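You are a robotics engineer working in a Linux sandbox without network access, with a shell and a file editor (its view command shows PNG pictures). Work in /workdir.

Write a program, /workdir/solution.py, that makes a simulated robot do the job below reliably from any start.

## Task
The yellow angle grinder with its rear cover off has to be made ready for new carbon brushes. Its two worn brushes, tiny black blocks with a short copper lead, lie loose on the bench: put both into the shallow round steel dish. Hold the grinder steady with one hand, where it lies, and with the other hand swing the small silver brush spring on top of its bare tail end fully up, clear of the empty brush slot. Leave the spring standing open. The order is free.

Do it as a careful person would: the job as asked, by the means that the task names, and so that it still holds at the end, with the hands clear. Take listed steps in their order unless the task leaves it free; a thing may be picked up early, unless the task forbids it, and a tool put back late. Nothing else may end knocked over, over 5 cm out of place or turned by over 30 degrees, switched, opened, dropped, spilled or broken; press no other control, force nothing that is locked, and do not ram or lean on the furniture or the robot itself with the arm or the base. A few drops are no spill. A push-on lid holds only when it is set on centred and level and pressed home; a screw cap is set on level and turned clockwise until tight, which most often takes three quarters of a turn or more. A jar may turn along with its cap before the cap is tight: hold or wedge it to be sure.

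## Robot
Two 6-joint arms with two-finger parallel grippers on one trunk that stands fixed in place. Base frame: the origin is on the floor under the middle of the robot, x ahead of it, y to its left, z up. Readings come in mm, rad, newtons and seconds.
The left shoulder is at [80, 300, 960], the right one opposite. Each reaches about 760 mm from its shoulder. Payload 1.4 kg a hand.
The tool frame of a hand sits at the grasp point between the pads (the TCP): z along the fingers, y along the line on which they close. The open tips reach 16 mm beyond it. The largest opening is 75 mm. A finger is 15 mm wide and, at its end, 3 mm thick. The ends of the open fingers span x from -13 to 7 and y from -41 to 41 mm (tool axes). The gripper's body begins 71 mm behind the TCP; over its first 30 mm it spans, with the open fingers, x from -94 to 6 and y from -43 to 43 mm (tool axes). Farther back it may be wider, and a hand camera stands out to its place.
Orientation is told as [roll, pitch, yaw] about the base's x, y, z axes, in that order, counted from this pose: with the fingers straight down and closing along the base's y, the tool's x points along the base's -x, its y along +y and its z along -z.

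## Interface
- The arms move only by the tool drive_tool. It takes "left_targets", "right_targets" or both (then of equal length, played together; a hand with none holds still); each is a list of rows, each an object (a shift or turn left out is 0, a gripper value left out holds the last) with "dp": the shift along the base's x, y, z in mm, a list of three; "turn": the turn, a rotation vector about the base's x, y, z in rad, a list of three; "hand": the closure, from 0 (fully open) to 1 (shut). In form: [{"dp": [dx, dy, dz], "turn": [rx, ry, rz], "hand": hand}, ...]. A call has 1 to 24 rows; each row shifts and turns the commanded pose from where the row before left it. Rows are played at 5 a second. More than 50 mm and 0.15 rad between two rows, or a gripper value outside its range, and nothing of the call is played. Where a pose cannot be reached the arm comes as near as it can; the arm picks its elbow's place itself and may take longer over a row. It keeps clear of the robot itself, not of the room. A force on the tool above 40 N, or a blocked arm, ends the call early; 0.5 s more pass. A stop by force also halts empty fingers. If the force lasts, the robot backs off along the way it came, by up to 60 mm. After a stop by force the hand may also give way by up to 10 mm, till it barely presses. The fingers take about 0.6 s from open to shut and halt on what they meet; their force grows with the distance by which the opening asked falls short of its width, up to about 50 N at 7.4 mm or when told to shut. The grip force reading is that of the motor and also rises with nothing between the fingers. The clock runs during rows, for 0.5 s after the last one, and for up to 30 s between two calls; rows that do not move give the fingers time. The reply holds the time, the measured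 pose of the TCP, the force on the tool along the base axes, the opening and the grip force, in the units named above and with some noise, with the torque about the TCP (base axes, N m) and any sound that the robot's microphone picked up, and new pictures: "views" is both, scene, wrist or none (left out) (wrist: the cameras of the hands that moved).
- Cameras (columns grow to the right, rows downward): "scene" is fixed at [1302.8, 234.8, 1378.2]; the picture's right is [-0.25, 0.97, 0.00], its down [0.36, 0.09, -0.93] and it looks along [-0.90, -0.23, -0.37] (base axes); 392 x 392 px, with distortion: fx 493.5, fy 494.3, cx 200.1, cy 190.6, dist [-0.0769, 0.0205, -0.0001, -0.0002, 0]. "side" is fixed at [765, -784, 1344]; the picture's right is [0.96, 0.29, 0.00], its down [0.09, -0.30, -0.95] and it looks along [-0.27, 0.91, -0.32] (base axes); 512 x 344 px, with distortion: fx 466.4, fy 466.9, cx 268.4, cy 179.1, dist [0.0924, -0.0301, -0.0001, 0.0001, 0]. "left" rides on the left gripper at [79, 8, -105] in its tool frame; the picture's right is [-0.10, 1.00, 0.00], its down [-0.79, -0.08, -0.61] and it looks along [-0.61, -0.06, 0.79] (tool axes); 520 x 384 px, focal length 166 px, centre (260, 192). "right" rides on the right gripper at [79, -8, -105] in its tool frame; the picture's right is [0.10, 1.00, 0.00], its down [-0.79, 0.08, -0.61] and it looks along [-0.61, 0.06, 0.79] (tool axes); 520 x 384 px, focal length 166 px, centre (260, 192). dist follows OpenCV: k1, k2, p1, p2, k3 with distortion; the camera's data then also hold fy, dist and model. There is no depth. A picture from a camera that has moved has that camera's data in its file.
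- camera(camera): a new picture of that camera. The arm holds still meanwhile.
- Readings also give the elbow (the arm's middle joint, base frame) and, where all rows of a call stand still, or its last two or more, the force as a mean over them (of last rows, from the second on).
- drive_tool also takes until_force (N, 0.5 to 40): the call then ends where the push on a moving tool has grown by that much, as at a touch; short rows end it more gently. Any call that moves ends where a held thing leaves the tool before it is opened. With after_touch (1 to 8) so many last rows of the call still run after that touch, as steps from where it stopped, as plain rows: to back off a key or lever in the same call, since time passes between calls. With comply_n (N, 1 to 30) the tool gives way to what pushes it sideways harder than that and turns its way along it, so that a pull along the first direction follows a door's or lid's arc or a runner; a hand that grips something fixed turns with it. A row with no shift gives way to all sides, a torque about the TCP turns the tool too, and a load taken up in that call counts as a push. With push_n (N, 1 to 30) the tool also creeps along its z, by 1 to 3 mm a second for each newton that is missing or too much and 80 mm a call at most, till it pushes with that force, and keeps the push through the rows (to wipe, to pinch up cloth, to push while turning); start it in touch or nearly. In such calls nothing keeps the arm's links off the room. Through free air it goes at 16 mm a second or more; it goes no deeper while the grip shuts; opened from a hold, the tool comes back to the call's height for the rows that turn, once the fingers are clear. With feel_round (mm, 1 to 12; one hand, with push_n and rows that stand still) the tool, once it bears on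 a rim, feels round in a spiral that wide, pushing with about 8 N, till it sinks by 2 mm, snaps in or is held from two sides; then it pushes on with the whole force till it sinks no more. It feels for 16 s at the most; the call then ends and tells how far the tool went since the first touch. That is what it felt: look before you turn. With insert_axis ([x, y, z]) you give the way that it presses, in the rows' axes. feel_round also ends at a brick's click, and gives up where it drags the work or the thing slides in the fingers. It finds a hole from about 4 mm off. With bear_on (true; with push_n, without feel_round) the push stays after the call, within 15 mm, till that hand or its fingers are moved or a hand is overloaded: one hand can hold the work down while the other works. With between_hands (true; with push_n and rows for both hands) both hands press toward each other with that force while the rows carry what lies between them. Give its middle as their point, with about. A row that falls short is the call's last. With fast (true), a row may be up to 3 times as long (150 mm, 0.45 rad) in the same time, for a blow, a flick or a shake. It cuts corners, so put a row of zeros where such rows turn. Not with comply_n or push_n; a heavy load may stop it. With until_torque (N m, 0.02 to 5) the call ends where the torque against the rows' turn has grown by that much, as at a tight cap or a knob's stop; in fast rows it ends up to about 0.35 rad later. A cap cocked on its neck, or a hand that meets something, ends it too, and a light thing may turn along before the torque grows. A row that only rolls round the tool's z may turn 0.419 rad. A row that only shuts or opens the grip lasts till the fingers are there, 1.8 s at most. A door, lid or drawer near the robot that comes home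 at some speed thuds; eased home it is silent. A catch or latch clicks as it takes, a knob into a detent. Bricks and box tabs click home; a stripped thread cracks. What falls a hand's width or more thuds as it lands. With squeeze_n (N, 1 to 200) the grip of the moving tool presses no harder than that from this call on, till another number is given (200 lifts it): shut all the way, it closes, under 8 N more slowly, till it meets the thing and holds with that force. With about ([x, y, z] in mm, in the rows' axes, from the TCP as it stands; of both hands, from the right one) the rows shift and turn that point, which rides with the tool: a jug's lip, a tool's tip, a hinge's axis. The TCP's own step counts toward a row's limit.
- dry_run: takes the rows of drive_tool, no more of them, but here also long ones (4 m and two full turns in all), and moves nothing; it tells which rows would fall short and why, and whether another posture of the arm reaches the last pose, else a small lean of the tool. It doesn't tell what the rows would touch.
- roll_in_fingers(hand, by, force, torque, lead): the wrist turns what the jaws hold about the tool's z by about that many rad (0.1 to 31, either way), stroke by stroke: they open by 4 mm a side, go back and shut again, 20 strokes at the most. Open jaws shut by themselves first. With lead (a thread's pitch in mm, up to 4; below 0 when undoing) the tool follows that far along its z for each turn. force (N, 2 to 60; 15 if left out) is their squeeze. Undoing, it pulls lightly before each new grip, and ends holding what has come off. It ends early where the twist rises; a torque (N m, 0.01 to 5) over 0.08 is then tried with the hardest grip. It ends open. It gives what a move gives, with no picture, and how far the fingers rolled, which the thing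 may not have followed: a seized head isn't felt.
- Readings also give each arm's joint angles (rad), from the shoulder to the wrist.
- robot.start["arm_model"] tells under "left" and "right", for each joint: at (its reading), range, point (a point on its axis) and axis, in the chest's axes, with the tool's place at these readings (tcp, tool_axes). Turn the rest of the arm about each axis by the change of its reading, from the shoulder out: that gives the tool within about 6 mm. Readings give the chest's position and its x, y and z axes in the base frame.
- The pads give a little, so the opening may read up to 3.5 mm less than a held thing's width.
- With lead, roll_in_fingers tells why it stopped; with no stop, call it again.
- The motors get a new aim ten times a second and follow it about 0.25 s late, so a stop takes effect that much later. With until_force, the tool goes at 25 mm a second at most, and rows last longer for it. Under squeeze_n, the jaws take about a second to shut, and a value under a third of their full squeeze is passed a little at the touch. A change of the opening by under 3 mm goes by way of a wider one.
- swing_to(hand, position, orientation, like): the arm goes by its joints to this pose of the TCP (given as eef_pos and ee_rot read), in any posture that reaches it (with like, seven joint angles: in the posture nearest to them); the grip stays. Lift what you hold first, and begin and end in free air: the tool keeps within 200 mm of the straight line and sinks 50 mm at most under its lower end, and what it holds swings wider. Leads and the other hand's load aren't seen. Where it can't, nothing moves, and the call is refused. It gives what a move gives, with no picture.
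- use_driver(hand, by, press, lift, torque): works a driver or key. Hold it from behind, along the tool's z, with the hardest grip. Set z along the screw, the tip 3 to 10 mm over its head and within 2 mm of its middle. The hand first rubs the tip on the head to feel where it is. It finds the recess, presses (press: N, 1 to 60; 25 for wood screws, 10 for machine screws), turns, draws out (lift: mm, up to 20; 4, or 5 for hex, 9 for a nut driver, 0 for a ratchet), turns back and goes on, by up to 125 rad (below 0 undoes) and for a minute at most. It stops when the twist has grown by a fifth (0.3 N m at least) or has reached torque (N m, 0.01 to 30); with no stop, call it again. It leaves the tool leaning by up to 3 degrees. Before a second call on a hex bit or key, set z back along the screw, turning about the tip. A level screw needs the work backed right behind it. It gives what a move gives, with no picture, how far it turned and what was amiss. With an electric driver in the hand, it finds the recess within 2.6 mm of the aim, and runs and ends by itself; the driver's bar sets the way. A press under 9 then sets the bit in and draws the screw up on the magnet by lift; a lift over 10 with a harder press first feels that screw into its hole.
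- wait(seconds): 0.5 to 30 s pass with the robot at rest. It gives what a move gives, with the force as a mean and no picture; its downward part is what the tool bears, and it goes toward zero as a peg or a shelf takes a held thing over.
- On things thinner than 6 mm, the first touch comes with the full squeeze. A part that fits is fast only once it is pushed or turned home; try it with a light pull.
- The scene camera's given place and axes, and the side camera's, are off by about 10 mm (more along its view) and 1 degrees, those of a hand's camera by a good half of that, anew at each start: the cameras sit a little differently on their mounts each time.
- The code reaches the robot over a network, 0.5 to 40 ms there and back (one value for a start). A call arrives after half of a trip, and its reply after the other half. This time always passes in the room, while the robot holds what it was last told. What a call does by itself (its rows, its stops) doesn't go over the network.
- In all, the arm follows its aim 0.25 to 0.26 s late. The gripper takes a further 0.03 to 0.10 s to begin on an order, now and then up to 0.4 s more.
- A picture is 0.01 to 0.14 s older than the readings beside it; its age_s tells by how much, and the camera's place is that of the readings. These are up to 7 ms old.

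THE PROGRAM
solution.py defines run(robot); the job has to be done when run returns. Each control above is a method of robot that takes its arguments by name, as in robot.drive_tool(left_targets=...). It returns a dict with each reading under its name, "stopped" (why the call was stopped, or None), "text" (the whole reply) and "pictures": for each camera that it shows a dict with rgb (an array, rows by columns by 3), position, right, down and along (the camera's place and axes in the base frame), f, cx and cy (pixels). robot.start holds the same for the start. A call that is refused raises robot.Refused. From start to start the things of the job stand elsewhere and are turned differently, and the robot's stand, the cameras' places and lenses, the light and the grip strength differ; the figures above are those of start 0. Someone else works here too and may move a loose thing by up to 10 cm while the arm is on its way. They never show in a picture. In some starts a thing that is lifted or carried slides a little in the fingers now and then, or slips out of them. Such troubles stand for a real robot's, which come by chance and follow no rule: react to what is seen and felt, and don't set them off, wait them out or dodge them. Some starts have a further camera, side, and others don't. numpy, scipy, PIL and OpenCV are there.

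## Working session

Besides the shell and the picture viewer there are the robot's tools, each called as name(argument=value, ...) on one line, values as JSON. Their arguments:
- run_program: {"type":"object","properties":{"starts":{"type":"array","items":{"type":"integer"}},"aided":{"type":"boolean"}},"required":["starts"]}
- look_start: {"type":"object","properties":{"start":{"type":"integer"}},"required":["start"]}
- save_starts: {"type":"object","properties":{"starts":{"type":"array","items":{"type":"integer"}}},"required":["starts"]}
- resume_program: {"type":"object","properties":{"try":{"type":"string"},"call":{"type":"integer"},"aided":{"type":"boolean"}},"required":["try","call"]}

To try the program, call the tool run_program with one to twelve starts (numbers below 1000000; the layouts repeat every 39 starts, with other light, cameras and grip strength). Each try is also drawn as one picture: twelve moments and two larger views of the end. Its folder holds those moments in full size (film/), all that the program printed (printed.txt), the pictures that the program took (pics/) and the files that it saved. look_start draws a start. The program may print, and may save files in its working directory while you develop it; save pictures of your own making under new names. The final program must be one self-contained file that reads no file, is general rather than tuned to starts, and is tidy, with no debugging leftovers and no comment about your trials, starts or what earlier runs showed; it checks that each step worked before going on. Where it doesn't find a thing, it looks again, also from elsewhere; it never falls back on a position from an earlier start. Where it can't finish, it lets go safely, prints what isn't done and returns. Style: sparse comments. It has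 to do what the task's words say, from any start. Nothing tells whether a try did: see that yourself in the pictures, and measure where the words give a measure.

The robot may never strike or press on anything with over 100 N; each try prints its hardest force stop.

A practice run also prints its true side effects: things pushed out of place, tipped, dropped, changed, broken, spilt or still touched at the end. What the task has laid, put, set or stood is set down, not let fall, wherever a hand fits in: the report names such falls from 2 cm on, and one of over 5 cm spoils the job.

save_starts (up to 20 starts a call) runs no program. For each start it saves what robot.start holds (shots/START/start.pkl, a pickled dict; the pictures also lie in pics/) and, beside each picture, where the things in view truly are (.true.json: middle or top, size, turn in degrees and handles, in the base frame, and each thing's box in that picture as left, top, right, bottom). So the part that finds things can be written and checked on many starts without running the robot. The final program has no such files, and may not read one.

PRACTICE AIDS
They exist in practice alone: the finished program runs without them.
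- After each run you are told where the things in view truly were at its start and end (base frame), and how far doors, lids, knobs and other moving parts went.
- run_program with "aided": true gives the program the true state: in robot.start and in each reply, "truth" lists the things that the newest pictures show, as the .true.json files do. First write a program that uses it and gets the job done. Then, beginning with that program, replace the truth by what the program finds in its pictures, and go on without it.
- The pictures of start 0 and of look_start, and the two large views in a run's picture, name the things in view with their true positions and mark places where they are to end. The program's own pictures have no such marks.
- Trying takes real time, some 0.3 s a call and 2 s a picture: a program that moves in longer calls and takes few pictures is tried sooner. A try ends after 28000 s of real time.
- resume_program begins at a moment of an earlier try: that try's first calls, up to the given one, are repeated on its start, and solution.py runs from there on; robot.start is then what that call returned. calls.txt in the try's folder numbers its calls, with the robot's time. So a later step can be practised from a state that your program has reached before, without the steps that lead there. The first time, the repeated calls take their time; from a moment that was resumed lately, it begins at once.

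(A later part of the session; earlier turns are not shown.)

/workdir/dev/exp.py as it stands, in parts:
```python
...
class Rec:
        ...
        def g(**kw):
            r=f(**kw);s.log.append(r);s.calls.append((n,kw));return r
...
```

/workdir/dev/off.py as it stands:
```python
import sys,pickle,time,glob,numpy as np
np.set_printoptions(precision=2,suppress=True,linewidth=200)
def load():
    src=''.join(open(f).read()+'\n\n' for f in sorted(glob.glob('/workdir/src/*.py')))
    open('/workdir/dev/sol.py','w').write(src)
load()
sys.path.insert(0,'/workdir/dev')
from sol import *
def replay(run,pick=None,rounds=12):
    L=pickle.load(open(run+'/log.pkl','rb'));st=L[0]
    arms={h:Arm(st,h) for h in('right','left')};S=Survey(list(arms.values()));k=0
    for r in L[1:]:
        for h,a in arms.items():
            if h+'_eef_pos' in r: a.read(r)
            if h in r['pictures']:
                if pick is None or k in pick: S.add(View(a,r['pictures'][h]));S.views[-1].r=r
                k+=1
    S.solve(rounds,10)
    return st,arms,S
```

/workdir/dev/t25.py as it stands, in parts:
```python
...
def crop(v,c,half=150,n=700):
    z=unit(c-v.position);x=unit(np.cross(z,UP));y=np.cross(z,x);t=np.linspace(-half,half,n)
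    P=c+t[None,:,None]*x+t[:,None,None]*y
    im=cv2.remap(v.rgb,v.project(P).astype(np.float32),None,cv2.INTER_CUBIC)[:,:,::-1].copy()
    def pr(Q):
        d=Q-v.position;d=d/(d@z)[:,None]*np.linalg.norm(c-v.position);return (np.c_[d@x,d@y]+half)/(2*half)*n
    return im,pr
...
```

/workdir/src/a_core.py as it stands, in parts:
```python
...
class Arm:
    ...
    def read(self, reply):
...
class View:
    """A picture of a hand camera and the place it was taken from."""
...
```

```bash
cd /workdir; cat src/e_job.py src/f_brush.py dev/exp.py
```

```text
# ------------------------------------------------------------------ the job

def plan_hold(rig, arm, grinder):
    """A pose of the open hand astride the gear head, with its camera toward the tail."""
    along, about, side = grid(np.arange(0, 0.75, 0.05), np.arange(-0.6, 0.61, 0.03), [-1, 1]).T
    tilt = Rotation.from_euler("YX", np.c_[about, -along]).as_matrix()
    rotation = grinder_axes(grinder[3]) @ tilt @ attitude(np.pi / 2, 0)
    position = np.broadcast_to(on_grinder(grinder, [HEAD_GRIP])[0], (len(along), 3))
    margin = np.minimum(arm.inverse(position, rotation)[1], arm.inverse(position - 45 * rotation[..., 2], rotation)[1])
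    gaps = np.minimum(*rig.clearances(arm, position, rotation, MAX_OPENING))[:, FINGER_SPHERES:].min(1)
    cost = np.abs(about) + 0.3 * np.abs(along - 0.4) - 2 * np.minimum(margin, 0.1)
    cost[(margin < 0.02) | (gaps < 8)] = np.inf
    if np.isinf(cost.min()):
        raise Failure("the gear head is out of reach")
    print("hold", along[cost.argmin()], about[cost.argmin()], margin[cost.argmin()], gaps[cost.argmin()])
    return position[0], rotation[cost.argmin()]


def hold_grinder(rig, arm):
    room = rig.room
    views = rig.inspect(arm, on_grinder(room.grinder, [[-5, 80, 0]])[0], 3, (110, 260), 55, steepness=0.9)
    room.grinder, fit = climb(lambda poses: body_score(views, poses, 2.5), room.grinder, [4, 4, 1, 0.04])
    print("body", room.grinder, fit, [v.support for v in views])
    position, rotation = plan_hold(rig, arm, room.grinder)
    above = position - 50 * rotation[:, 2]
    rig.travel(arm, arm.inverse(above, rotation)[0])
    print(rig.settle(arm, above, np.zeros(3), 1.5))
    rig.glide(arm, position, rotation)
    print(arm.pose()[0] - position, arm.force)
    print(rig.settle(arm, position, np.zeros(3), 2))
    rig.drive(arm, [], opening=0, rest=7, squeeze_n=20)
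    print(arm.pose()[0] - position, arm.force, arm.opening, rig.reply[arm.name + "_finger_force"], rig.reply["stopped"])


def plan_push(rig, arm, grinder):
    """Tool axes that lay one fingertip's edge flat across the spring's way, and the middle of that edge."""
    bearing, lean, side = grid(np.arange(0.2, 0.7, 0.05), np.arange(0.1, 1.2, 0.05), [-1, 1]).T
    rotation = grinder_axes(grinder[3]) @ attitude(bearing, lean, side * np.pi / 2) @ turn([0, 0.09, 0])
    edge = np.outer(side, [0, -PUSH_OPENING / 2, 0]) + [0, 0, 14.8]
    cost = lean + 1.5 * bearing
    for point in on_grinder(grinder, [[-12, -10, 15], [12, -9, 0]]):
        position = point - np.einsum("nij,nj->ni", rotation, edge)
        q, margin = arm.inverse(position, rotation)
        gaps = np.minimum(*rig.clearances(arm, position, rotation, PUSH_OPENING))[:, FINGER_SPHERES:].min(1)
        cost[(margin < 0.04) | (q[:, 2] < 0.7) | (gaps < 6)] = np.inf
    if np.isinf(cost.min()):
        raise Failure("the spring is out of reach")
    print("push", bearing[cost.argmin()], lean[cost.argmin()], side[cost.argmin()], gaps[cost.argmin()])
    return rotation[cost.argmin()], edge[cost.argmin()]


def push_spring(rig, arm, angle, height, beyond):
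    """Sweep a fingertip over the brush holder at this height, against the spring's tab."""
    room = rig.room
    rotation, edge = plan_push(rig, arm, room.grinder)

    def at(*point):
        return on_grinder(room.grinder, [point])[0]

    def approach(*point, **options):
        rig.glide(arm, at(*point) - rotation @ edge, rotation, **options)

    rig.travel(arm, arm.inverse(at(-10, -24, 22) - rotation @ edge, rotation)[0], opening=PUSH_OPENING)
    view = rig.look(arm)
    old = room.grinder
    room.grinder, fit = climb(lambda poses: tail_score([view], poses, TAIL_PATCHES), room.grinder, [2, 2, 0, 0], 7, 200)
    print("sight", room.grinder - old, fit)

    level = height + FINGERTIP_THICKNESS * abs(rotation[2, 1])
    start, end = SPRING_LENGTH * np.cos(SPRING_SHUT + angle) - 4.5, PUSH_END + beyond
    approach(start, -10, 14)
    approach(start, -10, level + 1, step=4)
    print("start", level, rig.settle(arm, at(start, -10, level), edge))
    farthest, stalled = -np.inf, 0
    for _ in range(60):
        x, y, z = (arm.locate(edge) - room.grinder[:3]) @ grinder_axes(room.grinder[3])
        print('%.1f,%.1f,%.1f:%s' % (x, y, z, TRUTH()), end=' ')
        if x > end or stalled > 3:
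            break
        ahead = 0 if abs(z - level) > 1.2 else min(2, end + 1 - x)
        farthest, stalled = (x, 0) if x > farthest + 0.4 else (farthest, stalled + (ahead > 0))
        rig.nudge(arm, at(x + ahead, np.interp(x, [0, 6], [-9.7, -8.5]), level) - arm.locate(edge), edge)
    approach(x - 1, y, 30)


def watch_spring(rig, arm):
    """Place the grinder by close looks at its tail; return the spring's angle."""
    room = rig.room
    for doubt in (4, 8, 12):
        views = rig.inspect(arm, on_grinder(room.grinder, [[-4, -8, 0]])[0], 3, (60, 200), 25, bias=np.array([0, -0.4, 0.3]))
        pose, fit = fit_tail(views, room.grinder, doubt) if len(views) > 1 else (None, 0)
        print("watch", pose - room.grinder, fit, spring_angle(views, pose), TRUTH())
        if fit > 0.7:
            room.grinder = pose
            return spring_angle(views, pose)[0]
    raise Failure("the brush holder is not to be seen")


def open_spring(rig, arm, angle):
    """Push from high up first, since a finger too low would catch on the holder."""
    height, beyond = 0.8, 0.0
    for _ in range(8):
        if angle > SPRING_OPEN:
            return
        push_spring(rig, arm, angle if angle > 0.3 else 0, height, beyond)
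        before, angle = angle, watch_spring(rig, arm)
        if angle - before < 0.3:
            height -= 1.2
        elif angle < SPRING_OPEN:
            height, beyond = height - 0.6, beyond + 1
    raise Failure("the spring does not stand open")
# --------------------------------------------------------------- the brushes

def hover_point(target, rotation):
    return target - 20 * rotation[..., 2] + 14 * UP


def plan_pinch(rig, arm, terminal, solids):
    """Tool axes for pinching a brush by its terminal, and where the pinch point goes."""
    count, room = 60000, rig.room
    rotation = rig.attitudes(arm, terminal, count)
    slip = rig.rng.uniform([-3, 0, -2], [3, 0, 1.5], (count, 3))
    target = terminal - np.einsum("nij,nj->ni", rotation, slip)
    corners = grid(*TIP_CORNERS) * [1, PINCH_OPENING / 2 + FINGERTIP_THICKNESS, 1] - PINCH_POINT
    raised = (room.bench - target[:, 2] - (rotation[:, 2] @ corners.T).min(1)).clip(0)
    target += raised[:, None] * UP
    x, y, z = np.einsum("ni,nij->jn", terminal - target, rotation)
    cost = 0.04 * x ** 2 + 0.1 * y ** 2 + 0.12 * (z + 1).clip(0) ** 2 + 0.8 * rotation[:, 2, 1] ** 2

    position, hover = target - rotation @ PINCH_POINT, hover_point(target, rotation) - rotation @ PINCH_POINT
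    cost[(arm.inverse(position, rotation)[1] <= 0) | (arm.inverse(hover, rotation)[1] <= 0)] = np.inf
    k = np.argsort(cost)[:min(np.isfinite(cost).sum(), 4000)]
    cost, target, rotation, position, hover = cost[k], target[k], rotation[k], position[k], hover[k]
    cost += np.maximum(*(rig.strain(arm, p, rotation, PINCH_OPENING, 14) for p in (position, hover)))
    cost += 2 * ~room.in_sight(terminal, hover + rotation @ arm.lens()[0])

    x, y, z = np.moveaxis((solids[::2] - position[:, None]) @ rotation, -1, 0)
    beside, across = np.maximum(np.abs(x) - 6, z - 15), np.abs(y) - PINCH_OPENING / 2
    entering = (1 - np.max([beside, -across, across - 6], 0) / 2.5).clip(0, 1).sum(1)
    closing = (1 - np.max([beside, across, 3.5 - np.abs(y)], 0) / 1.5).clip(0, 1).sum(1)
    cost += 0.3 * np.log1p(entering / 2) + 0.12 * np.log1p(closing / 2)
    if not np.isfinite(cost).any():
        raise Failure("a brush is out of reach")
    k = cost.argmin()
    print("pinch cost %.2f lean %.2f tilt %.2f enter %.1f close %.1f bend %.2f" % (cost[k], np.arccos(-rotation[k, 2, 2]), rotation[k, 2, 1], entering[k], closing[k], arm.inverse(position[k], rotation[k])[0][2]),
          "gap %.1f" % np.minimum(*rig.clearances(arm, position[k], rotation[k], PINCH_OPENING))[FINGER_SPHERES:].min(), (terminal - target[k]) @ rotation[k])
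    return target[k], rotation[k]


def sight_terminal(view, terminal):
    """How far the terminal shows from its expected place, at its own height, and how clearly."""
    area = Area(terminal - 18, terminal + 18, 0.4)
    brass = spots(blend([view], lambda v: v.contrast[0], area, terminal[2]), area, 1.3, 8, 2)
    brass[area.distance(terminal) > 8] = 0
    return np.r_[area.xy.reshape(-1, 2)[brass.argmax()] - terminal[:2], 0], brass.max()


def pick_brush(rig, arm, terminal, solids):
    """Pinch the brush by its terminal and lift it; return whether it is held."""
    target, rotation = plan_pinch(rig, arm, terminal, solids)
    back, offset = -rotation[:, 2], rotation @ PINCH_POINT
    hover = hover_point(target, rotation)
    rig.travel(arm, arm.inverse(hover - offset, rotation)[0], opening=PINCH_OPENING)
    rig.settle(arm, hover, PINCH_POINT, 2.5)
    shift, clarity = sight_terminal(rig.look(arm), terminal)
    print("sight", shift, clarity)
    if clarity < 0.2:
        return False
    target = target + shift
    rig.glide(arm, target + 12 * back - offset, rotation, step=4)
    e1 = rig.settle(arm, target + 10 * back, PINCH_POINT, 1.5)
    t1 = TRUTH()
    rig.glide(arm, target - offset, rotation, step=3)
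    e0, t0 = (arm.locate(PINCH_POINT) - target) @ rotation, TRUTH()
    e2 = rig.settle(arm, target, PINCH_POINT, 1.4)
    print("settled %.1f %.1f" % (e1, e2), e0, t1, t0, TRUTH())
    rig.drive(arm, [], opening=0, rest=7, squeeze_n=15)
    print("shut", arm.opening, TRUTH())
    rig.glide(arm, hover + shift + 8 * UP - offset, rotation, step=5)
    print("lifted", arm.opening, TRUTH())
    rig.last = target, rotation
    return arm.opening > 1.5


def plan_release(rig, arm, taken):
    """A place just over the dish's floor, apart from the taken ones, and tool axes that reach it."""
    room, count = rig.room, 60000
    radius, bearing, extra = rig.rng.uniform([0, 0, -25], [40, 2 * np.pi, 25], (count, 3)).T
    target = np.r_[room.dish[:2], room.bench] + radius[:, None] * heading(bearing) + np.outer(RELEASE_HEIGHT + extra.clip(0), UP)
    rotation = rig.attitudes(arm, room.dish, count)
    cost = rig.strain(arm, target - rotation @ PINCH_POINT, rotation, RELEASE_OPENING, 0, 10)
    cost += 0.2 * (radius / 36) ** 2 + (extra.clip(0) / 12) ** 2 + 0.03 * np.linalg.norm(rotation - arm.pose()[1], axis=(1, 2)) ** 2
    for offset in taken:
        cost += (1 - np.linalg.norm((target - room.dish - offset)[:, :2], axis=1) / 35).clip(0) ** 2 * 3
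    if np.isinf(cost.min()):
        raise Failure("the dish is out of reach")
    k = cost.argmin()
    position = target - rotation @ PINCH_POINT
    print("release cost %.2f lean %.2f tilt %.2f bend %.2f" % (cost[k], np.arccos(-rotation[k, 2, 2]), rotation[k, 2, 1], arm.inverse(position[k], rotation[k])[0][2]),
          "gap %.1f" % rig.clearances(arm, position[k], rotation[k], RELEASE_OPENING)[0].min(), target[k] - room.dish+[0,0,room.dish[2]-room.bench])
    return target[k], rotation[k]


def place_brush(rig, arm, taken):
    target, rotation = plan_release(rig, arm, taken)
    q = arm.inverse(target - rotation @ PINCH_POINT, rotation)[0]
    rig.travel(arm, q - 0.1 * arm.signs[1] * np.eye(6)[1])
    view = rig.look(arm)
    dish, fit = find_dish([view], Area(rig.room.dish - 120, rig.room.dish + 120, 2), rig.room.bench)
    print("dish", dish - rig.room.dish, fit, arm.opening, TRUTH())
    rig.glide(arm, target + 8 * UP - rotation @ PINCH_POINT, rotation, step=8)
    rig.glide(arm, target - rotation @ PINCH_POINT, rotation, step=4)
    print(arm.locate(PINCH_POINT) - target, rig.settle(arm, target, PINCH_POINT, 2.5), arm.opening, TRUTH())
    rig.drive(arm, [], opening=RELEASE_OPENING, rest=4)
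    print(TRUTH())
    taken.append(target - rig.room.dish)
    rig.sweep(arm, q - 0.1 * arm.signs[1] * np.eye(6)[1], step=10)
    print(TRUTH())
import sys,pickle,glob
sys.path.insert(0,'/workdir/dev')
from off import *
class Rec:
    def __init__(s,robot):
        s.r=robot;s.start=robot.start;s.Refused=robot.Refused;s.log=[robot.start];s.calls=[None]
    def __getattr__(s,n):
        f=getattr(s.r,n)
        def g(**kw):
            r=f(**kw);s.log.append(r);s.calls.append((n,kw));return r
        return g
    def save(s): pickle.dump(s.log,open('log.pkl','wb'));pickle.dump(s.calls,open('calls.pkl','wb'))
def thing(r,n):
    for t in r.get('truth',[]):
        if t['name']==n:return t
def lift(g):
    for a in(g.right,g.left):
        y=a.position[1];x=a.position[0]
        for p,l in(([x,y,980],.1),([x,y,1030],.3),([x+30,y,1120],.8)):
            if p[2]>a.position[2]: g.sweep(a,a.inverse(np.array(p,float),attitude(0,l))[0],rest=0)
def go(g,a,p,R,**kw):
    q,m=a.inverse(np.array(p,float),R)
    if m<0: print('unreach',p,m);return False
    return g.sweep(a,q,**kw)
LOOKS=[(0.3,350,1120,-.7,1.3,-1.0),(0.1,470,1100,.6,.6,-1.2),(0.1,510,1110,.3,.6,-1.5),(0,660,1120,.5,1.3,-1.1),(0.5,540,1110,-.2,.8,-1.5),(0.45,500,1100,0,.7,0),(0.4,510,1120,-.6,.7,1.3),(0.7,510,1120,-.3,1.2,1.5),(0,380,1110,.6,.7,1.5)]
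def first(g):
    lift(g)
    for a,sg in((g.left,-1),(g.right,1)):
        for az,r,z,yaw,lean,roll in LOOKS if sg>0 else [LOOKS[k] for k in(0,1,4,5,6,8)]:
            p=a.points[0]*[1,1,0]+r*heading(sg*az)+[0,0,z]
            if go(g,a,p,attitude(sg*(az+yaw),lean,sg*roll),rest=2): g.look(a)
def calibrate(S):
    S.solve(12,10)
    for a in S.arms:S.sight_fingers(a)
    S.solve(2)
    h,sl=fit_bench(S.views,Area((350,-450),(850,450),3),np.arange(840,1000,4.))
    for k in range(2):
        h,sl=fit_bench(S.views,Area((350,-450),(850,450),2),h+np.arange(-14,15,2.))
        if k==0:S.level(sl);S.solve(4)
    return h,sl
def plane_fit(LM):
    P=LM[(abs(LM[:,2]-915)<30)&(LM[:,0]>300)&(LM[:,0]<950)&(abs(LM[:,1])<600)]
    h,e=np.histogram(P[:,2],np.arange(880,950,3));c=np.array([0,0,e[h.argmax()]+1.5]);A=np.c_[P[:,0]-600,P[:,1],np.ones(len(P))]
    for s in(6,4,3,2,1.5,1,1):
        w=1/(1+((A@c-P[:,2])/s)**2);c=np.linalg.lstsq(A*w[:,None],P[:,2]*w,rcond=None)[0]
    return c,(abs(A@c-P[:,2])<2).sum()
def dump(g,name='state.pkl'):
    r,s=g.robot,g.survey.sift;g.robot=g.survey.sift=None;pickle.dump(g,open(name,'wb'));g.robot,g.survey.sift=r,s
def undump(f,robot):
    g=pickle.load(open(f,'rb'));g.robot=robot;g.survey.sift=Survey([g.right]).sift;return g
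def truths(s):
    import json;T={}
    for f in glob.glob('/workdir/shots/%d/pics/*.true.json'%(s%39)):
        d=json.load(open(f));d=d if isinstance(d,list) else d.get('things',d)
        for t in d: T[t['name']]=t
    return T
SETS=(1,10,14,34,38,6,13,19)
def state(s,run='013'): return pickle.load(open('/workdir/runs/%s_start%d/state.pkl'%(run,s),'rb'))

def furnish(g):
    W=g.survey.views
    dish,sd=find_dish(W,Area(*WORKSPACE,2),g.bench);gr,sg=find_grinder(W,Area(*WORKSPACE,5),g.bench)
    g.room=Room(W,g.bench,dish,gr);print('dish',dish,sd,'grinder',gr,sg)
def upgrade(g):
    for a in(g.right,g.left):
        v=[v for v in g.survey.views if v.arm is a][0];a.focal,a.centre,a.picture_shape=v.f,v.centre,v.rgb.shape[:2]
    g.rng=np.random.default_rng(0);return g
def spring(rec):
    for r in rec.log[::-1]:
        t=thing(r,'upper brush spring')
        if t: return t['now']
def local(g,p): return (p-g.room.grinder[:3])@grinder_axes(g.room.grinder[3])
```

resume_program(try="024_start38", call=36, aided=true)

```text
start 38: the program ran to its end; ended at 209 s after 108 calls; force stops 0; side effects: none; picture: runs/025_start38/film.png
truly, at the start (base frame, mm): worn carbon brush middle [736.0, -42.0, 927.0], turned 112.0 degrees; steel parts dish middle [675.0, 55.0, 941.0], turned 180.0 degrees; used carbon brush middle [650.0, -126.0, 927.0], turned -90.0 degrees; angle grinder middle [531.0, 132.0, 959.0], turned 0.0 degrees; solder spool middle [509.0, 392.0, 938.0], turned -90.0 degrees; rear cover middle [530.0, -291.0, 950.0], turned 1.0 degrees; worn grinding disc middle [530.0, 248.0, 938.0], turned -90.0 degrees; disc guard middle [540.0, 219.0, 940.0], turned to -0.0 degrees (shut -40.0, open 40.0); spindle lock button middle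 [520.0, 207.0, 1002.0], slid to -0.0 (shut 0.0, open 4.0); cover screw middle [519.0, -458.0, 923.0], turned -140.0 degrees; cross-head screwdriver middle [519.0, -113.0, 928.0], turned -66.0 degrees; grinder switch middle [565.0, 121.0, 963.0], slid to -0.0 (shut 0.0, open 12.0); grinder cord middle [629.0, -381.0, 929.0]; tape measure middle [635.0, 381.0, 937.0], turned -87.0 degrees; side handle middle [464.0, 610.0, 941.0], turned 172.0 degrees; soldering gun middle [587.0, 607.0, 936.0], turned -103.0 degrees
truly, at the end (base frame, mm): worn carbon brush middle [702.0, 29.0, 937.0], turned 76.0 degrees; steel parts dish middle [675.0, 55.0, 941.0], turned 180.0 degrees; used carbon brush middle [673.0, 28.0, 941.0], turned -136.0 degrees; angle grinder middle [531.0, 132.0, 959.0], turned 0.0 degrees; upper brush spring middle [533.0, 59.0, 973.0], turned to 0.0 degrees (shut 0.0, open 80.0); grinder switch middle [565.0, 121.0, 963.0], slid to -0.0 (shut 0.0, open 12.0); spindle lock button middle [520.0, 207.0, 1002.0], slid to -0.0 (shut 0.0, open 4.0); brush box flap middle [750.0, 175.0, 936.0], turned to -0.0 degrees (shut 0.0, open 130.0); carbon brush box middle [750.0, 175.0, 928.0], turned -76.0 degrees; worn grinding disc middle [530.0, 248.0, 938.0], turned -90.0 degrees; solder spool middle [509.0, 392.0, 938.0], turned -90.0 degrees; disc guard middle [540.0, 219.0, 940.0], turned to -0.0 degrees (shut -40.0, open 40.0); blue lead middle [690.0, 266.0, 921.0], turned -76.0 degrees; pin spanner middle [819.0, 7.0, 924.0], turned -84.0 degrees; tape measure middle [635.0, 381.0, 937.0], turned -87.0 degrees; spare switch middle [695.0, 340.0, 927.0], turned -80.0 degrees
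truly, parts that move: disc guard turns from -40 (shut) to 40 (open) degrees: -0 at the start, -0 to -0 on the way, -0 at the end; spindle lock button slides from 0 (shut) to 4 (open) mm: -0 at the start, -0 to -0 on the way, -0 at the end; grinder switch slides from 0 (shut) to 12 (open) mm: -0 at the start, -0 to -0 on the way, -0 at the end; brush box flap turns from 0 (shut) to 130 (open) degrees: -0 at the start, -0 to -0 on the way, -0 at the end; combination pliers handle turns from 0 (shut) to 32 (open) degrees: 0 at the start, 0 to 0 on the way, 0 at the end; upper brush spring turns from 0 (shut) to 80 (open) degrees: 0 at the start, 0 to 0 on the way, 0 at the end
== used 0.3951036 [ 647.5 -139.5  915.4] [ 2.  -8.   9.5] 650,-126,927/-90/90
pinch cost 0.24 lean 0.70 tilt 0.38 enter 0.0 close 0.9 bend 0.88 gap 20.8 [ 1.09  0.   -0.46]
sight [ 2.4 -2.4  0. ] 0.38359937
settled 1.3 0.7 [ 1.66  0.5  -1.64] 650,-126,927/-90/90 650,-126,927/-90/90 650,-126,927/-90/90
shut 6.2 650,-126,927/-116/90
lifted 6.0 636,-128,960/-90/91
release cost 0.22 lean 1.04 tilt -0.33 bend 0.65 gap 10.5 [-1.86 -6.26 30.  ]
dish [-2.  2. -2.] 0.5307461402350658 6.2 668,40,1018/168/40
[-0.56  0.44  3.02] 2.145658082697261 6.1 670,44,945/166/47
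673,28,941/-134/90
673,28,941/-134/90
== worn 0.55000174 [733.  -65.5 915.4] [ 2. 10. 11.] 736,-42,927/112/0
pinch cost 0.87 lean 1.07 tilt -0.79 enter 0.0 close 4.7 bend 0.75 gap 19.5 [ 0.8   1.12 -0.79]
sight [0.4 1.2 0. ] 0.52718323
settled 1.5 0.8 [-0.51 -0.83 -1.58] 736,-42,927/112/0 736,-42,927/111/0 736,-42,927/111/0
shut 3.6 738,-41,929/108/35
lifted 3.6 723,-48,954/108/36
release cost 0.52 lean 1.06 tilt -0.54 bend 0.58 gap 8.8 [ 23.66 -26.94  30.  ]
dish [ 0. -2.  0.] 0.48768098717165786 3.6 695,25,1019/76/53
[0.95 0.13 0.73] 1.2044668689285052 3.3 697,27,944/73/56
700,30,940/75/61
702,29,937/76/93
```

resume_program(try="024_start14", call=36, aided=true)

```text
start 14: the program ran to its end; ended at 210 s after 115 calls; force stops 0; side effects: none; picture: runs/026_start14/film.png
truly, at the start (base frame, mm): worn carbon brush middle [787.0, -50.0, 927.0], turned 13.0 degrees; steel parts dish middle [720.0, 68.0, 941.0], turned 4.0 degrees; used carbon brush middle [700.0, -76.0, 927.0], turned -90.0 degrees; angle grinder middle [581.0, 182.0, 959.0], turned 0.0 degrees; guard clamp lever middle [559.0, 321.0, 955.0], turned to -0.0 degrees (shut 0.0, open 70.0); worn grinding disc middle [580.0, 298.0, 938.0], turned -90.0 degrees; disc guard middle [590.0, 269.0, 940.0], turned to -0.0 degrees (shut -40.0, open 40.0); rear cover middle [580.0, -241.0, 950.0], turned 1.0 degrees; spindle lock button middle [570.0, 257.0, 1002.0], slid to -0.0 (shut 0.0, open 4.0); solder spool middle [559.0, 442.0, 938.0], turned -90.0 degrees; grinder switch middle [615.0, 171.0, 963.0], slid to -0.0 (shut 0.0, open 12.0); cross-head screwdriver middle [569.0, -63.0, 928.0], turned -66.0 degrees; grinder cord middle [679.0, -331.0, 929.0]; tape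 lock slider middle [649.0, 434.0, 937.0], slid to 0.0 (shut 0.0, open 6.0); tape hook middle [653.0, 448.0, 937.0], slid to -0.0 (shut 0.0, open 48.0); tape measure middle [685.0, 431.0, 937.0], turned -87.0 degrees
truly, at the end (base frame, mm): worn carbon brush middle [800.0, -44.0, 927.0], turned 14.0 degrees; steel parts dish middle [726.0, 78.0, 941.0], turned 5.0 degrees; used carbon brush middle [734.0, 79.0, 937.0], turned -45.0 degrees; angle grinder middle [581.0, 182.0, 959.0], turned 0.0 degrees; solder offcut middle [626.0, -11.0, 921.0], turned -90.0 degrees; grinder plug middle [790.0, -109.0, 933.0], turned -70.0 degrees; pin spanner middle [869.0, 57.0, 924.0], turned -84.0 degrees; spindle lock button middle [570.0, 257.0, 1002.0], slid to -0.0 (shut 0.0, open 4.0); grinder switch middle [615.0, 171.0, 963.0], slid to -0.0 (shut 0.0, open 12.0); guard clamp lever middle [559.0, 321.0, 955.0], turned to -0.0 degrees (shut 0.0, open 70.0); cross-head screwdriver middle [569.0, -62.0, 928.0], turned -67.0 degrees; worn grinding disc middle [580.0, 298.0, 938.0], turned -90.0 degrees; brush box flap middle [800.0, 225.0, 936.0], turned to -0.0 degrees (shut 0.0, open 130.0); disc guard middle [590.0, 269.0, 940.0], turned to -0.0 degrees (shut -40.0, open 40.0); carbon brush box middle [800.0, 225.0, 928.0], turned -76.0 degrees; solder spool middle [559.0, 442.0, 938.0], turned -90.0 degrees
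truly, parts that move: guard clamp lever turns from 0 (shut) to 70 (open) degrees: -0 at the start, -0 to -0 on the way, -0 at the end; disc guard turns from -40 (shut) to 40 (open) degrees: -0 at the start, -0 to -0 on the way, -0 at the end; spindle lock button slides from 0 (shut) to 4 (open) mm: -0 at the start, -0 to -0 on the way, -0 at the end; grinder switch slides from 0 (shut) to 12 (open) mm: -0 at the start, -0 to -0 on the way, -0 at the end; tape lock slider slides from 0 (shut) to 6 (open) mm: 0 at the start, 0 to 0 on the way, 0 at the end; tape hook slides from 0 (shut) to 48 (open) mm: -0 at the start, -0 to -0 on the way, -0 at the end; brush box flap turns from 0 (shut) to 130 (open) degrees: -0 at the start, -0 to -0 on the way, -0 at the end; combination pliers handle turns from 0 (shut) to 32 (open) degrees: 0 at the start, 0 to 0 on the way, 0 at the end
== used 0.6072736 [693.   -81.   919.16] [ 3.  -7.5 12.5] 700,-76,927/-90/90
pinch cost 0.59 lean 0.68 tilt -0.58 enter 0.0 close 6.8 bend 0.69 gap 16.3 [-0.45 -0.   -0.78]
sight [2.  0.8 0. ] 0.44261223
settled 1.2 0.7 [-0.44 -0.49  0.17] 700,-76,927/-90/90 700,-76,927/-90/90 700,-76,927/-90/90
shut 6.4 702,-74,928/-98/95
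lifted 6.4 689,-79,960/-96/95
release cost 2.23 lean 1.23 tilt -0.54 bend 0.48 gap 2.2 [-3.77  0.8  37.33]
dish [ 2.  6. -2.] 0.38834201372052857 6.3 715,67,1042/-104/156
[-0.33  1.03  3.3 ] 2.2948482201130047 6.3 719,73,965/-103/149
728,70,937/-47/90
728,70,937/-47/90
== worn 0.5472196 [776.5  -59.   919.16] [13.5  3.5 11. ] 787,-50,927/13/0
pinch cost 3.99 lean 1.28 tilt -0.89 enter 53.6 close 4.2 bend 0.47 gap 2.8 [ 1.04  1.08 -1.23]
sight [-0.8  4.   0. ] 0.2762348
settled 0.9 3.9 [ 3.47 -5.21 -1.17] 789,-50,928/12/2 796,-48,927/9/11 798,-46,927/7/9
shut 0.0 800,-44,927/14/0
lifted 0.0 800,-44,927/14/0
```

resume_program(try="024_start12", call=33, aided=true)

```text
start 12: the program ran to its end; ended at 178 s after 94 calls; force stops 0; side effects: grinder cord was pushed out of place; picture: runs/027_start12/film.png
truly, at the start (base frame, mm): worn carbon brush middle [530.0, -139.0, 929.0], turned 105.0 degrees; steel parts dish middle [541.0, 90.0, 941.0], turned 97.0 degrees; used carbon brush middle [500.0, -76.0, 927.0], turned -90.0 degrees; angle grinder middle [381.0, 182.0, 959.0], turned 0.0 degrees; spindle lock button middle [370.0, 257.0, 1002.0], slid to -0.0 (shut 0.0, open 4.0); guard clamp lever middle [359.0, 321.0, 955.0], turned to -0.0 degrees (shut 0.0, open 70.0); worn grinding disc middle [380.0, 298.0, 938.0], turned -90.0 degrees; disc guard middle [390.0, 269.0, 940.0], turned to -0.0 degrees (shut -40.0, open 40.0); grinder switch middle [415.0, 171.0, 963.0], slid to -0.0 (shut 0.0, open 12.0); solder spool middle [359.0, 442.0, 938.0], turned -90.0 degrees; tape hook middle [453.0, 448.0, 937.0], slid to -0.0 (shut 0.0, open 48.0); tape measure middle [485.0, 431.0, 937.0], turned -87.0 degrees; blue lead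 middle [540.0, 316.0, 921.0], turned -76.0 degrees; spare switch middle [545.0, 390.0, 927.0], turned -80.0 degrees; rear cover middle [380.0, -241.0, 950.0], turned 1.0 degrees; steel rod middle [503.0, -457.0, 923.0], turned -96.0 degrees
truly, at the end (base frame, mm): worn carbon brush middle [594.0, 43.0, 970.0], turned 96.0 degrees; steel parts dish middle [541.0, 90.0, 941.0], turned 97.0 degrees; used carbon brush middle [538.0, 92.0, 941.0], turned -88.0 degrees; angle grinder middle [381.0, 182.0, 959.0], turned 0.0 degrees; spindle lock button middle [370.0, 257.0, 1002.0], slid to -0.0 (shut 0.0, open 4.0); grinder plug middle [650.0, 65.0, 941.0], turned -78.0 degrees; brush box flap middle [600.0, 225.0, 936.0], turned to -0.0 degrees (shut 0.0, open 130.0); grinder switch middle [415.0, 171.0, 963.0], slid to -0.0 (shut 0.0, open 12.0); carbon brush box middle [600.0, 225.0, 928.0], turned -76.0 degrees; pin spanner middle [669.0, 57.0, 924.0], turned -84.0 degrees; guard clamp lever middle [359.0, 321.0, 955.0], turned to -0.0 degrees (shut 0.0, open 70.0); disc guard middle [390.0, 269.0, 940.0], turned to -0.0 degrees (shut -40.0, open 40.0); worn grinding disc middle [380.0, 298.0, 938.0], turned -90.0 degrees; blue lead middle [540.0, 316.0, 921.0], turned -76.0 degrees; tape measure middle [485.0, 431.0, 937.0], turned -87.0 degrees; spare switch middle [545.0, 390.0, 927.0], turned -80.0 degrees
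truly, parts that move: spindle lock button slides from 0 (shut) to 4 (open) mm: -0 at the start, -0 to -0 on the way, -0 at the end; guard clamp lever turns from 0 (shut) to 70 (open) degrees: -0 at the start, -0 to -0 on the way, -0 at the end; disc guard turns from -40 (shut) to 40 (open) degrees: -0 at the start, -0 to -0 on the way, -0 at the end; grinder switch slides from 0 (shut) to 12 (open) mm: -0 at the start, -0 to -0 on the way, -0 at the end; tape hook slides from 0 (shut) to 48 (open) mm: -0 at the start, -0 to -0 on the way, -0 at the end; brush box flap turns from 0 (shut) to 130 (open) degrees: -0 at the start, -0 to -0 on the way, -0 at the end; combination pliers handle turns from 0 (shut) to 32 (open) degrees: 0 at the start, 0 to 0 on the way, 0 at the end; upper brush spring turns from 0 (shut) to 80 (open) degrees: 0 at the start, 0 to 0 on the way, 0 at the end
== used 0.6526796 [488.   -54.   926.25] [ 4.5 -5.5  9.5] 500,-76,927/-90/90
pinch cost 0.09 lean 0.45 tilt -0.24 enter 0.0 close 0.7 bend 1.05 gap 60.0 [ 0.27  0.   -1.12]
sight [-1.6  1.2  0. ] 0.6419588
settled 1.1 0.4 [ 0.28 -0.23 -0.18] 500,-76,927/-90/90 500,-76,927/-90/90 500,-76,927/-90/90
shut 5.9 500,-76,928/24/89
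lifted 5.9 496,-83,968/24/89
release cost 0.01 lean 0.77 tilt -0.62 bend 1.09 gap 20.7 [-1.   -0.01 30.  ]
dish [ 4.  2. -6.] 0.650999357721116 5.8 533,88,1023/-154/106
[-0.35 -0.18  2.92] 0.7859976400765549 5.8 536,91,951/-159/101
538,92,941/-102/90
538,92,941/-102/90
== worn 0.35456708 [ 523.   -120.5   926.25] [-1.  10.   9.5] 530,-139,929/105/23
pinch cost 0.49 lean 0.41 tilt -0.31 enter 0.3 close 27.5 bend 1.09 gap 29.5 [ 0.69  0.   -0.52]
sight [0.  0.4 0. ] 0.7599186
settled 1.3 1.3 [-0.71  0.75 -1.06] 530,-139,929/105/23 530,-139,929/105/24 530,-139,929/105/23
shut 6.6 530,-140,928/95/29
lifted 6.6 520,-144,967/94/28
release cost 0.19 lean 0.93 tilt -0.63 bend 1.04 gap 18.6 [ 29.79 -10.35  30.  ]
dish [ 4.  4. -8.] 0.609259072930719 6.5 569,59,1014/111/63
[ 0.95 -0.59  6.13] 0.8944576182414423 6.5 570,67,951/111/58
571,70,954/105/38
595,43,970/96/40
```

View /workdir/runs/027_start12/film.png

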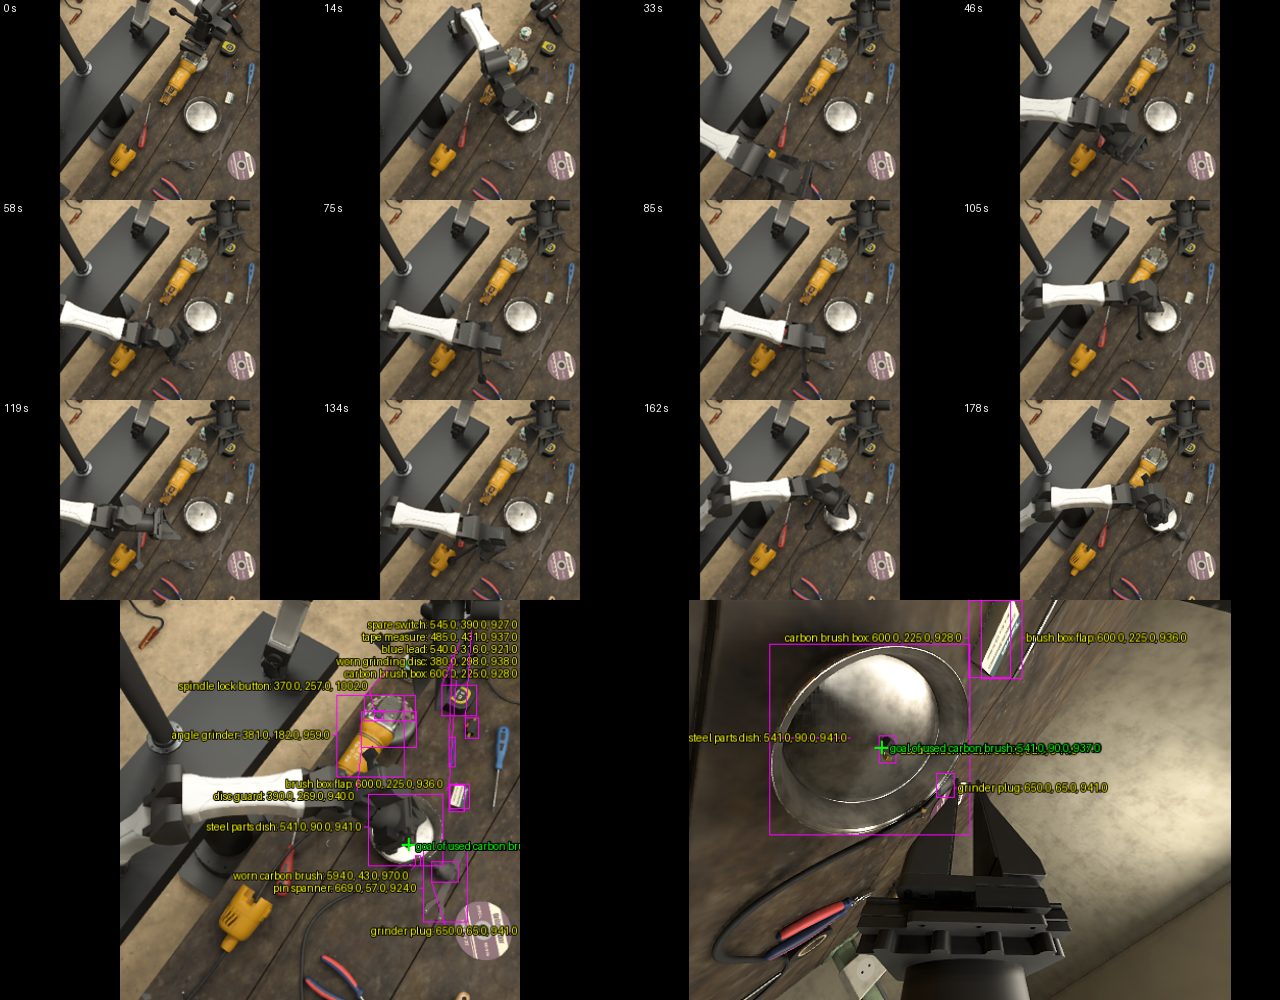

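```bash
cd /workdir; ls runs/027_start12 runs/027_start12/pics | head -80; cat dev/t25.py | head -30; cat dev/t45.py; cat dev/t48.py
```

```text
runs/027_start12:
calls.pkl
calls.txt
film
film.png
log.pkl
pics
printed.txt
solution.py
state2.pkl

runs/027_start12/pics:
042_right.json
042_right.png
045_right.json
045_right.png
050_right.json
050_right.png
056_right.json
056_right.png
057_right.json
057_right.png
063_right.json
063_right.png
068_right.json
068_right.png
070_right.json
070_right.png
071_right.json
071_right.png
074_right.json
074_right.png
076_right.json
076_right.png
081_right.json
081_right.png
082_right.json
082_right.png
087_right.json
087_right.png
089_right.json
089_right.png
092_right.json
092_right.png
097_right.json
097_right.png
102_right.json
102_right.png
107_right.json
107_right.png
108_right.json
108_right.png
114_right.json
114_right.png
117_right.json
117_right.png
119_right.json
119_right.png
121_right.json
121_right.png
124_right.json
124_right.png
126_right.json
126_right.png
131_right.json
131_right.png
132_right.json
132_right.png
136_right.json
136_right.png
138_right.json
138_right.png
141_right.json
141_right.png
144_right.json
144_right.png
147_right.json
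147_right.png
153_right.json
153_right.png
from t21 import *
if __name__=="__main__": g=state(1);T=truths(1);G=np.array(T['angle grinder']['centre'])+[6,-66,14]+[3,6,0]
if __name__=="__main__": pose=np.r_[G,0.01]
def crop(v,c,half=150,n=700):
    z=unit(c-v.position);x=unit(np.cross(z,UP));y=np.cross(z,x);t=np.linspace(-half,half,n)
    P=c+t[None,:,None]*x+t[:,None,None]*y
    im=cv2.remap(v.rgb,v.project(P).astype(np.float32),None,cv2.INTER_CUBIC)[:,:,::-1].copy()
    def pr(Q):
        d=Q-v.position;d=d/(d@z)[:,None]*np.linalg.norm(c-v.position);return (np.c_[d@x,d@y]+half)/(2*half)*n
    return im,pr
if __name__=='__main__':
  ims=[]
  for i in (1,3,4,11):
    v=g.survey.views[i];im,pr=crop(v,on_grinder(pose,[[-5,80,-20]])[0])
    for y,r in((10,33),(60,33),(100,33),(120,40),(140,40),(160,30),(185,30),(210,30)):
        a=np.linspace(-1.7,1.7,15);
        for p in pr(on_grinder(pose,round_body(y+0*a,r,a))): cv2.circle(im,tuple(p.astype(int)),1,(255,0,255),-1)
    ims.append(im)
  cv2.imwrite('m1.png',np.vstack([np.hstack(ims[:2]),np.hstack(ims[2:])]))
from exp import *
from t25 import crop
rows=[]
for run,te in (('024_start38',[735,-54.5,926.4]),('024_start12',[521.5,-110,937.25])):
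    te=np.array(te);run='/workdir/runs/'+run
    L=pickle.load(open(run+'/log.pkl','rb'));g=pickle.load(open(run+'/state2.pkl','rb'));a=g.right;V=[]
    for i,r in enumerate(L):
        if 'right_eef_pos' in r: a.read(r)
        if i and 'right' in r['pictures']: V.append(View(a,r['pictures']['right']));V[-1].i=i
    W=g.close['worn']+V[-8:-3];row=[]
    for v in W:
        im,pr=crop(v,te,24,380);im=(255*(im/255)**.7).astype(np.uint8)
        for p,c in zip(pr(np.array([te,v.tool_position+v.tool_rotation@PINCH_POINT])),((0,255,0),(0,0,255))): cv2.circle(im,tuple(p.astype(int)),2,c,-1)
        cv2.putText(im,str((v.position-te).round())+' %d'%getattr(v,'support',-1),(3,14),0,.5,(255,255,0),1);row.append(im)
    rows+= [np.hstack(row[:4]),np.hstack(row[4:])]
cv2.imwrite('m1.png',np.vstack(rows))
from t46 import *
G={}
for W,te,bench,yaw,n,s in sets()[8:]:
    g=G[s]=G.get(s) or state(s,'024')
    t=time.time();t2,so=carve(W,te,bench);print(s,n,t2-te,'%.1f'%(t2[2]-bench),len(so),end=' ');plan_pinch(g,g.right,t2,so)
print(time.time()-t)
g=G[14];T=truths(14);off=g.room.dish-T['steel parts dish']['centre'];off[2]=g.bench-920
for r in(0,-5,-10,-20):
  te=np.array([791.+r,-49,932.5])+off;print(np.hypot(te[0]-60,te[1]+300),end=' ')
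  try: plan_pinch(g,g.right,te,np.zeros((0,3)))
  except Failure as e:print(e)
for s in G: plan_release(G[s],G[s].right,[])
```

```bash
cd /workdir/dev; cat > t49.py <<'E'
from exp import *
from t25 import crop
run='/workdir/runs/027_start12';te=np.array([522,-110.5,935.75])
L=pickle.load(open(run+'/log.pkl','rb'));g=pickle.load(open(run+'/state2.pkl','rb'));a=g.right;V=[]
for i,r in enumerate(L):
    if 'right_eef_pos' in r: a.read(r)
    if i and 'right' in r['pictures']: V.append(View(a,r['pictures']['right']));V[-1].i=i
print(len(V),[v.i for v in V])
row=[]
W=g.close['worn']
for v in W:
    im,pr=crop(v,te,45,420);im=(255*(im/255)**.6).astype(np.uint8);row.append(im)
for v in V[-14:-5]:
    im,pr=crop(v,v.tool_position+v.tool_rotation@PINCH_POINT,45,420);im=(255*(im/255)**.6).astype(np.uint8);cv2.putText(im,str(v.i),(3,14),0,.5,(255,255,0),1);row.append(im)
cv2.imwrite('m1.png',np.vstack([np.hstack(row[k:k+4]) for k in(0,4,8)]))
E
python t49.py
```

```text
33 [3, 7, 11, 12, 17, 21, 23, 24, 26, 28, 32, 33, 37, 39, 41, 45, 49, 53, 54, 59, 62, 64, 66, 68, 70, 74, 75, 79, 81, 83, 86, 89, 94]
```

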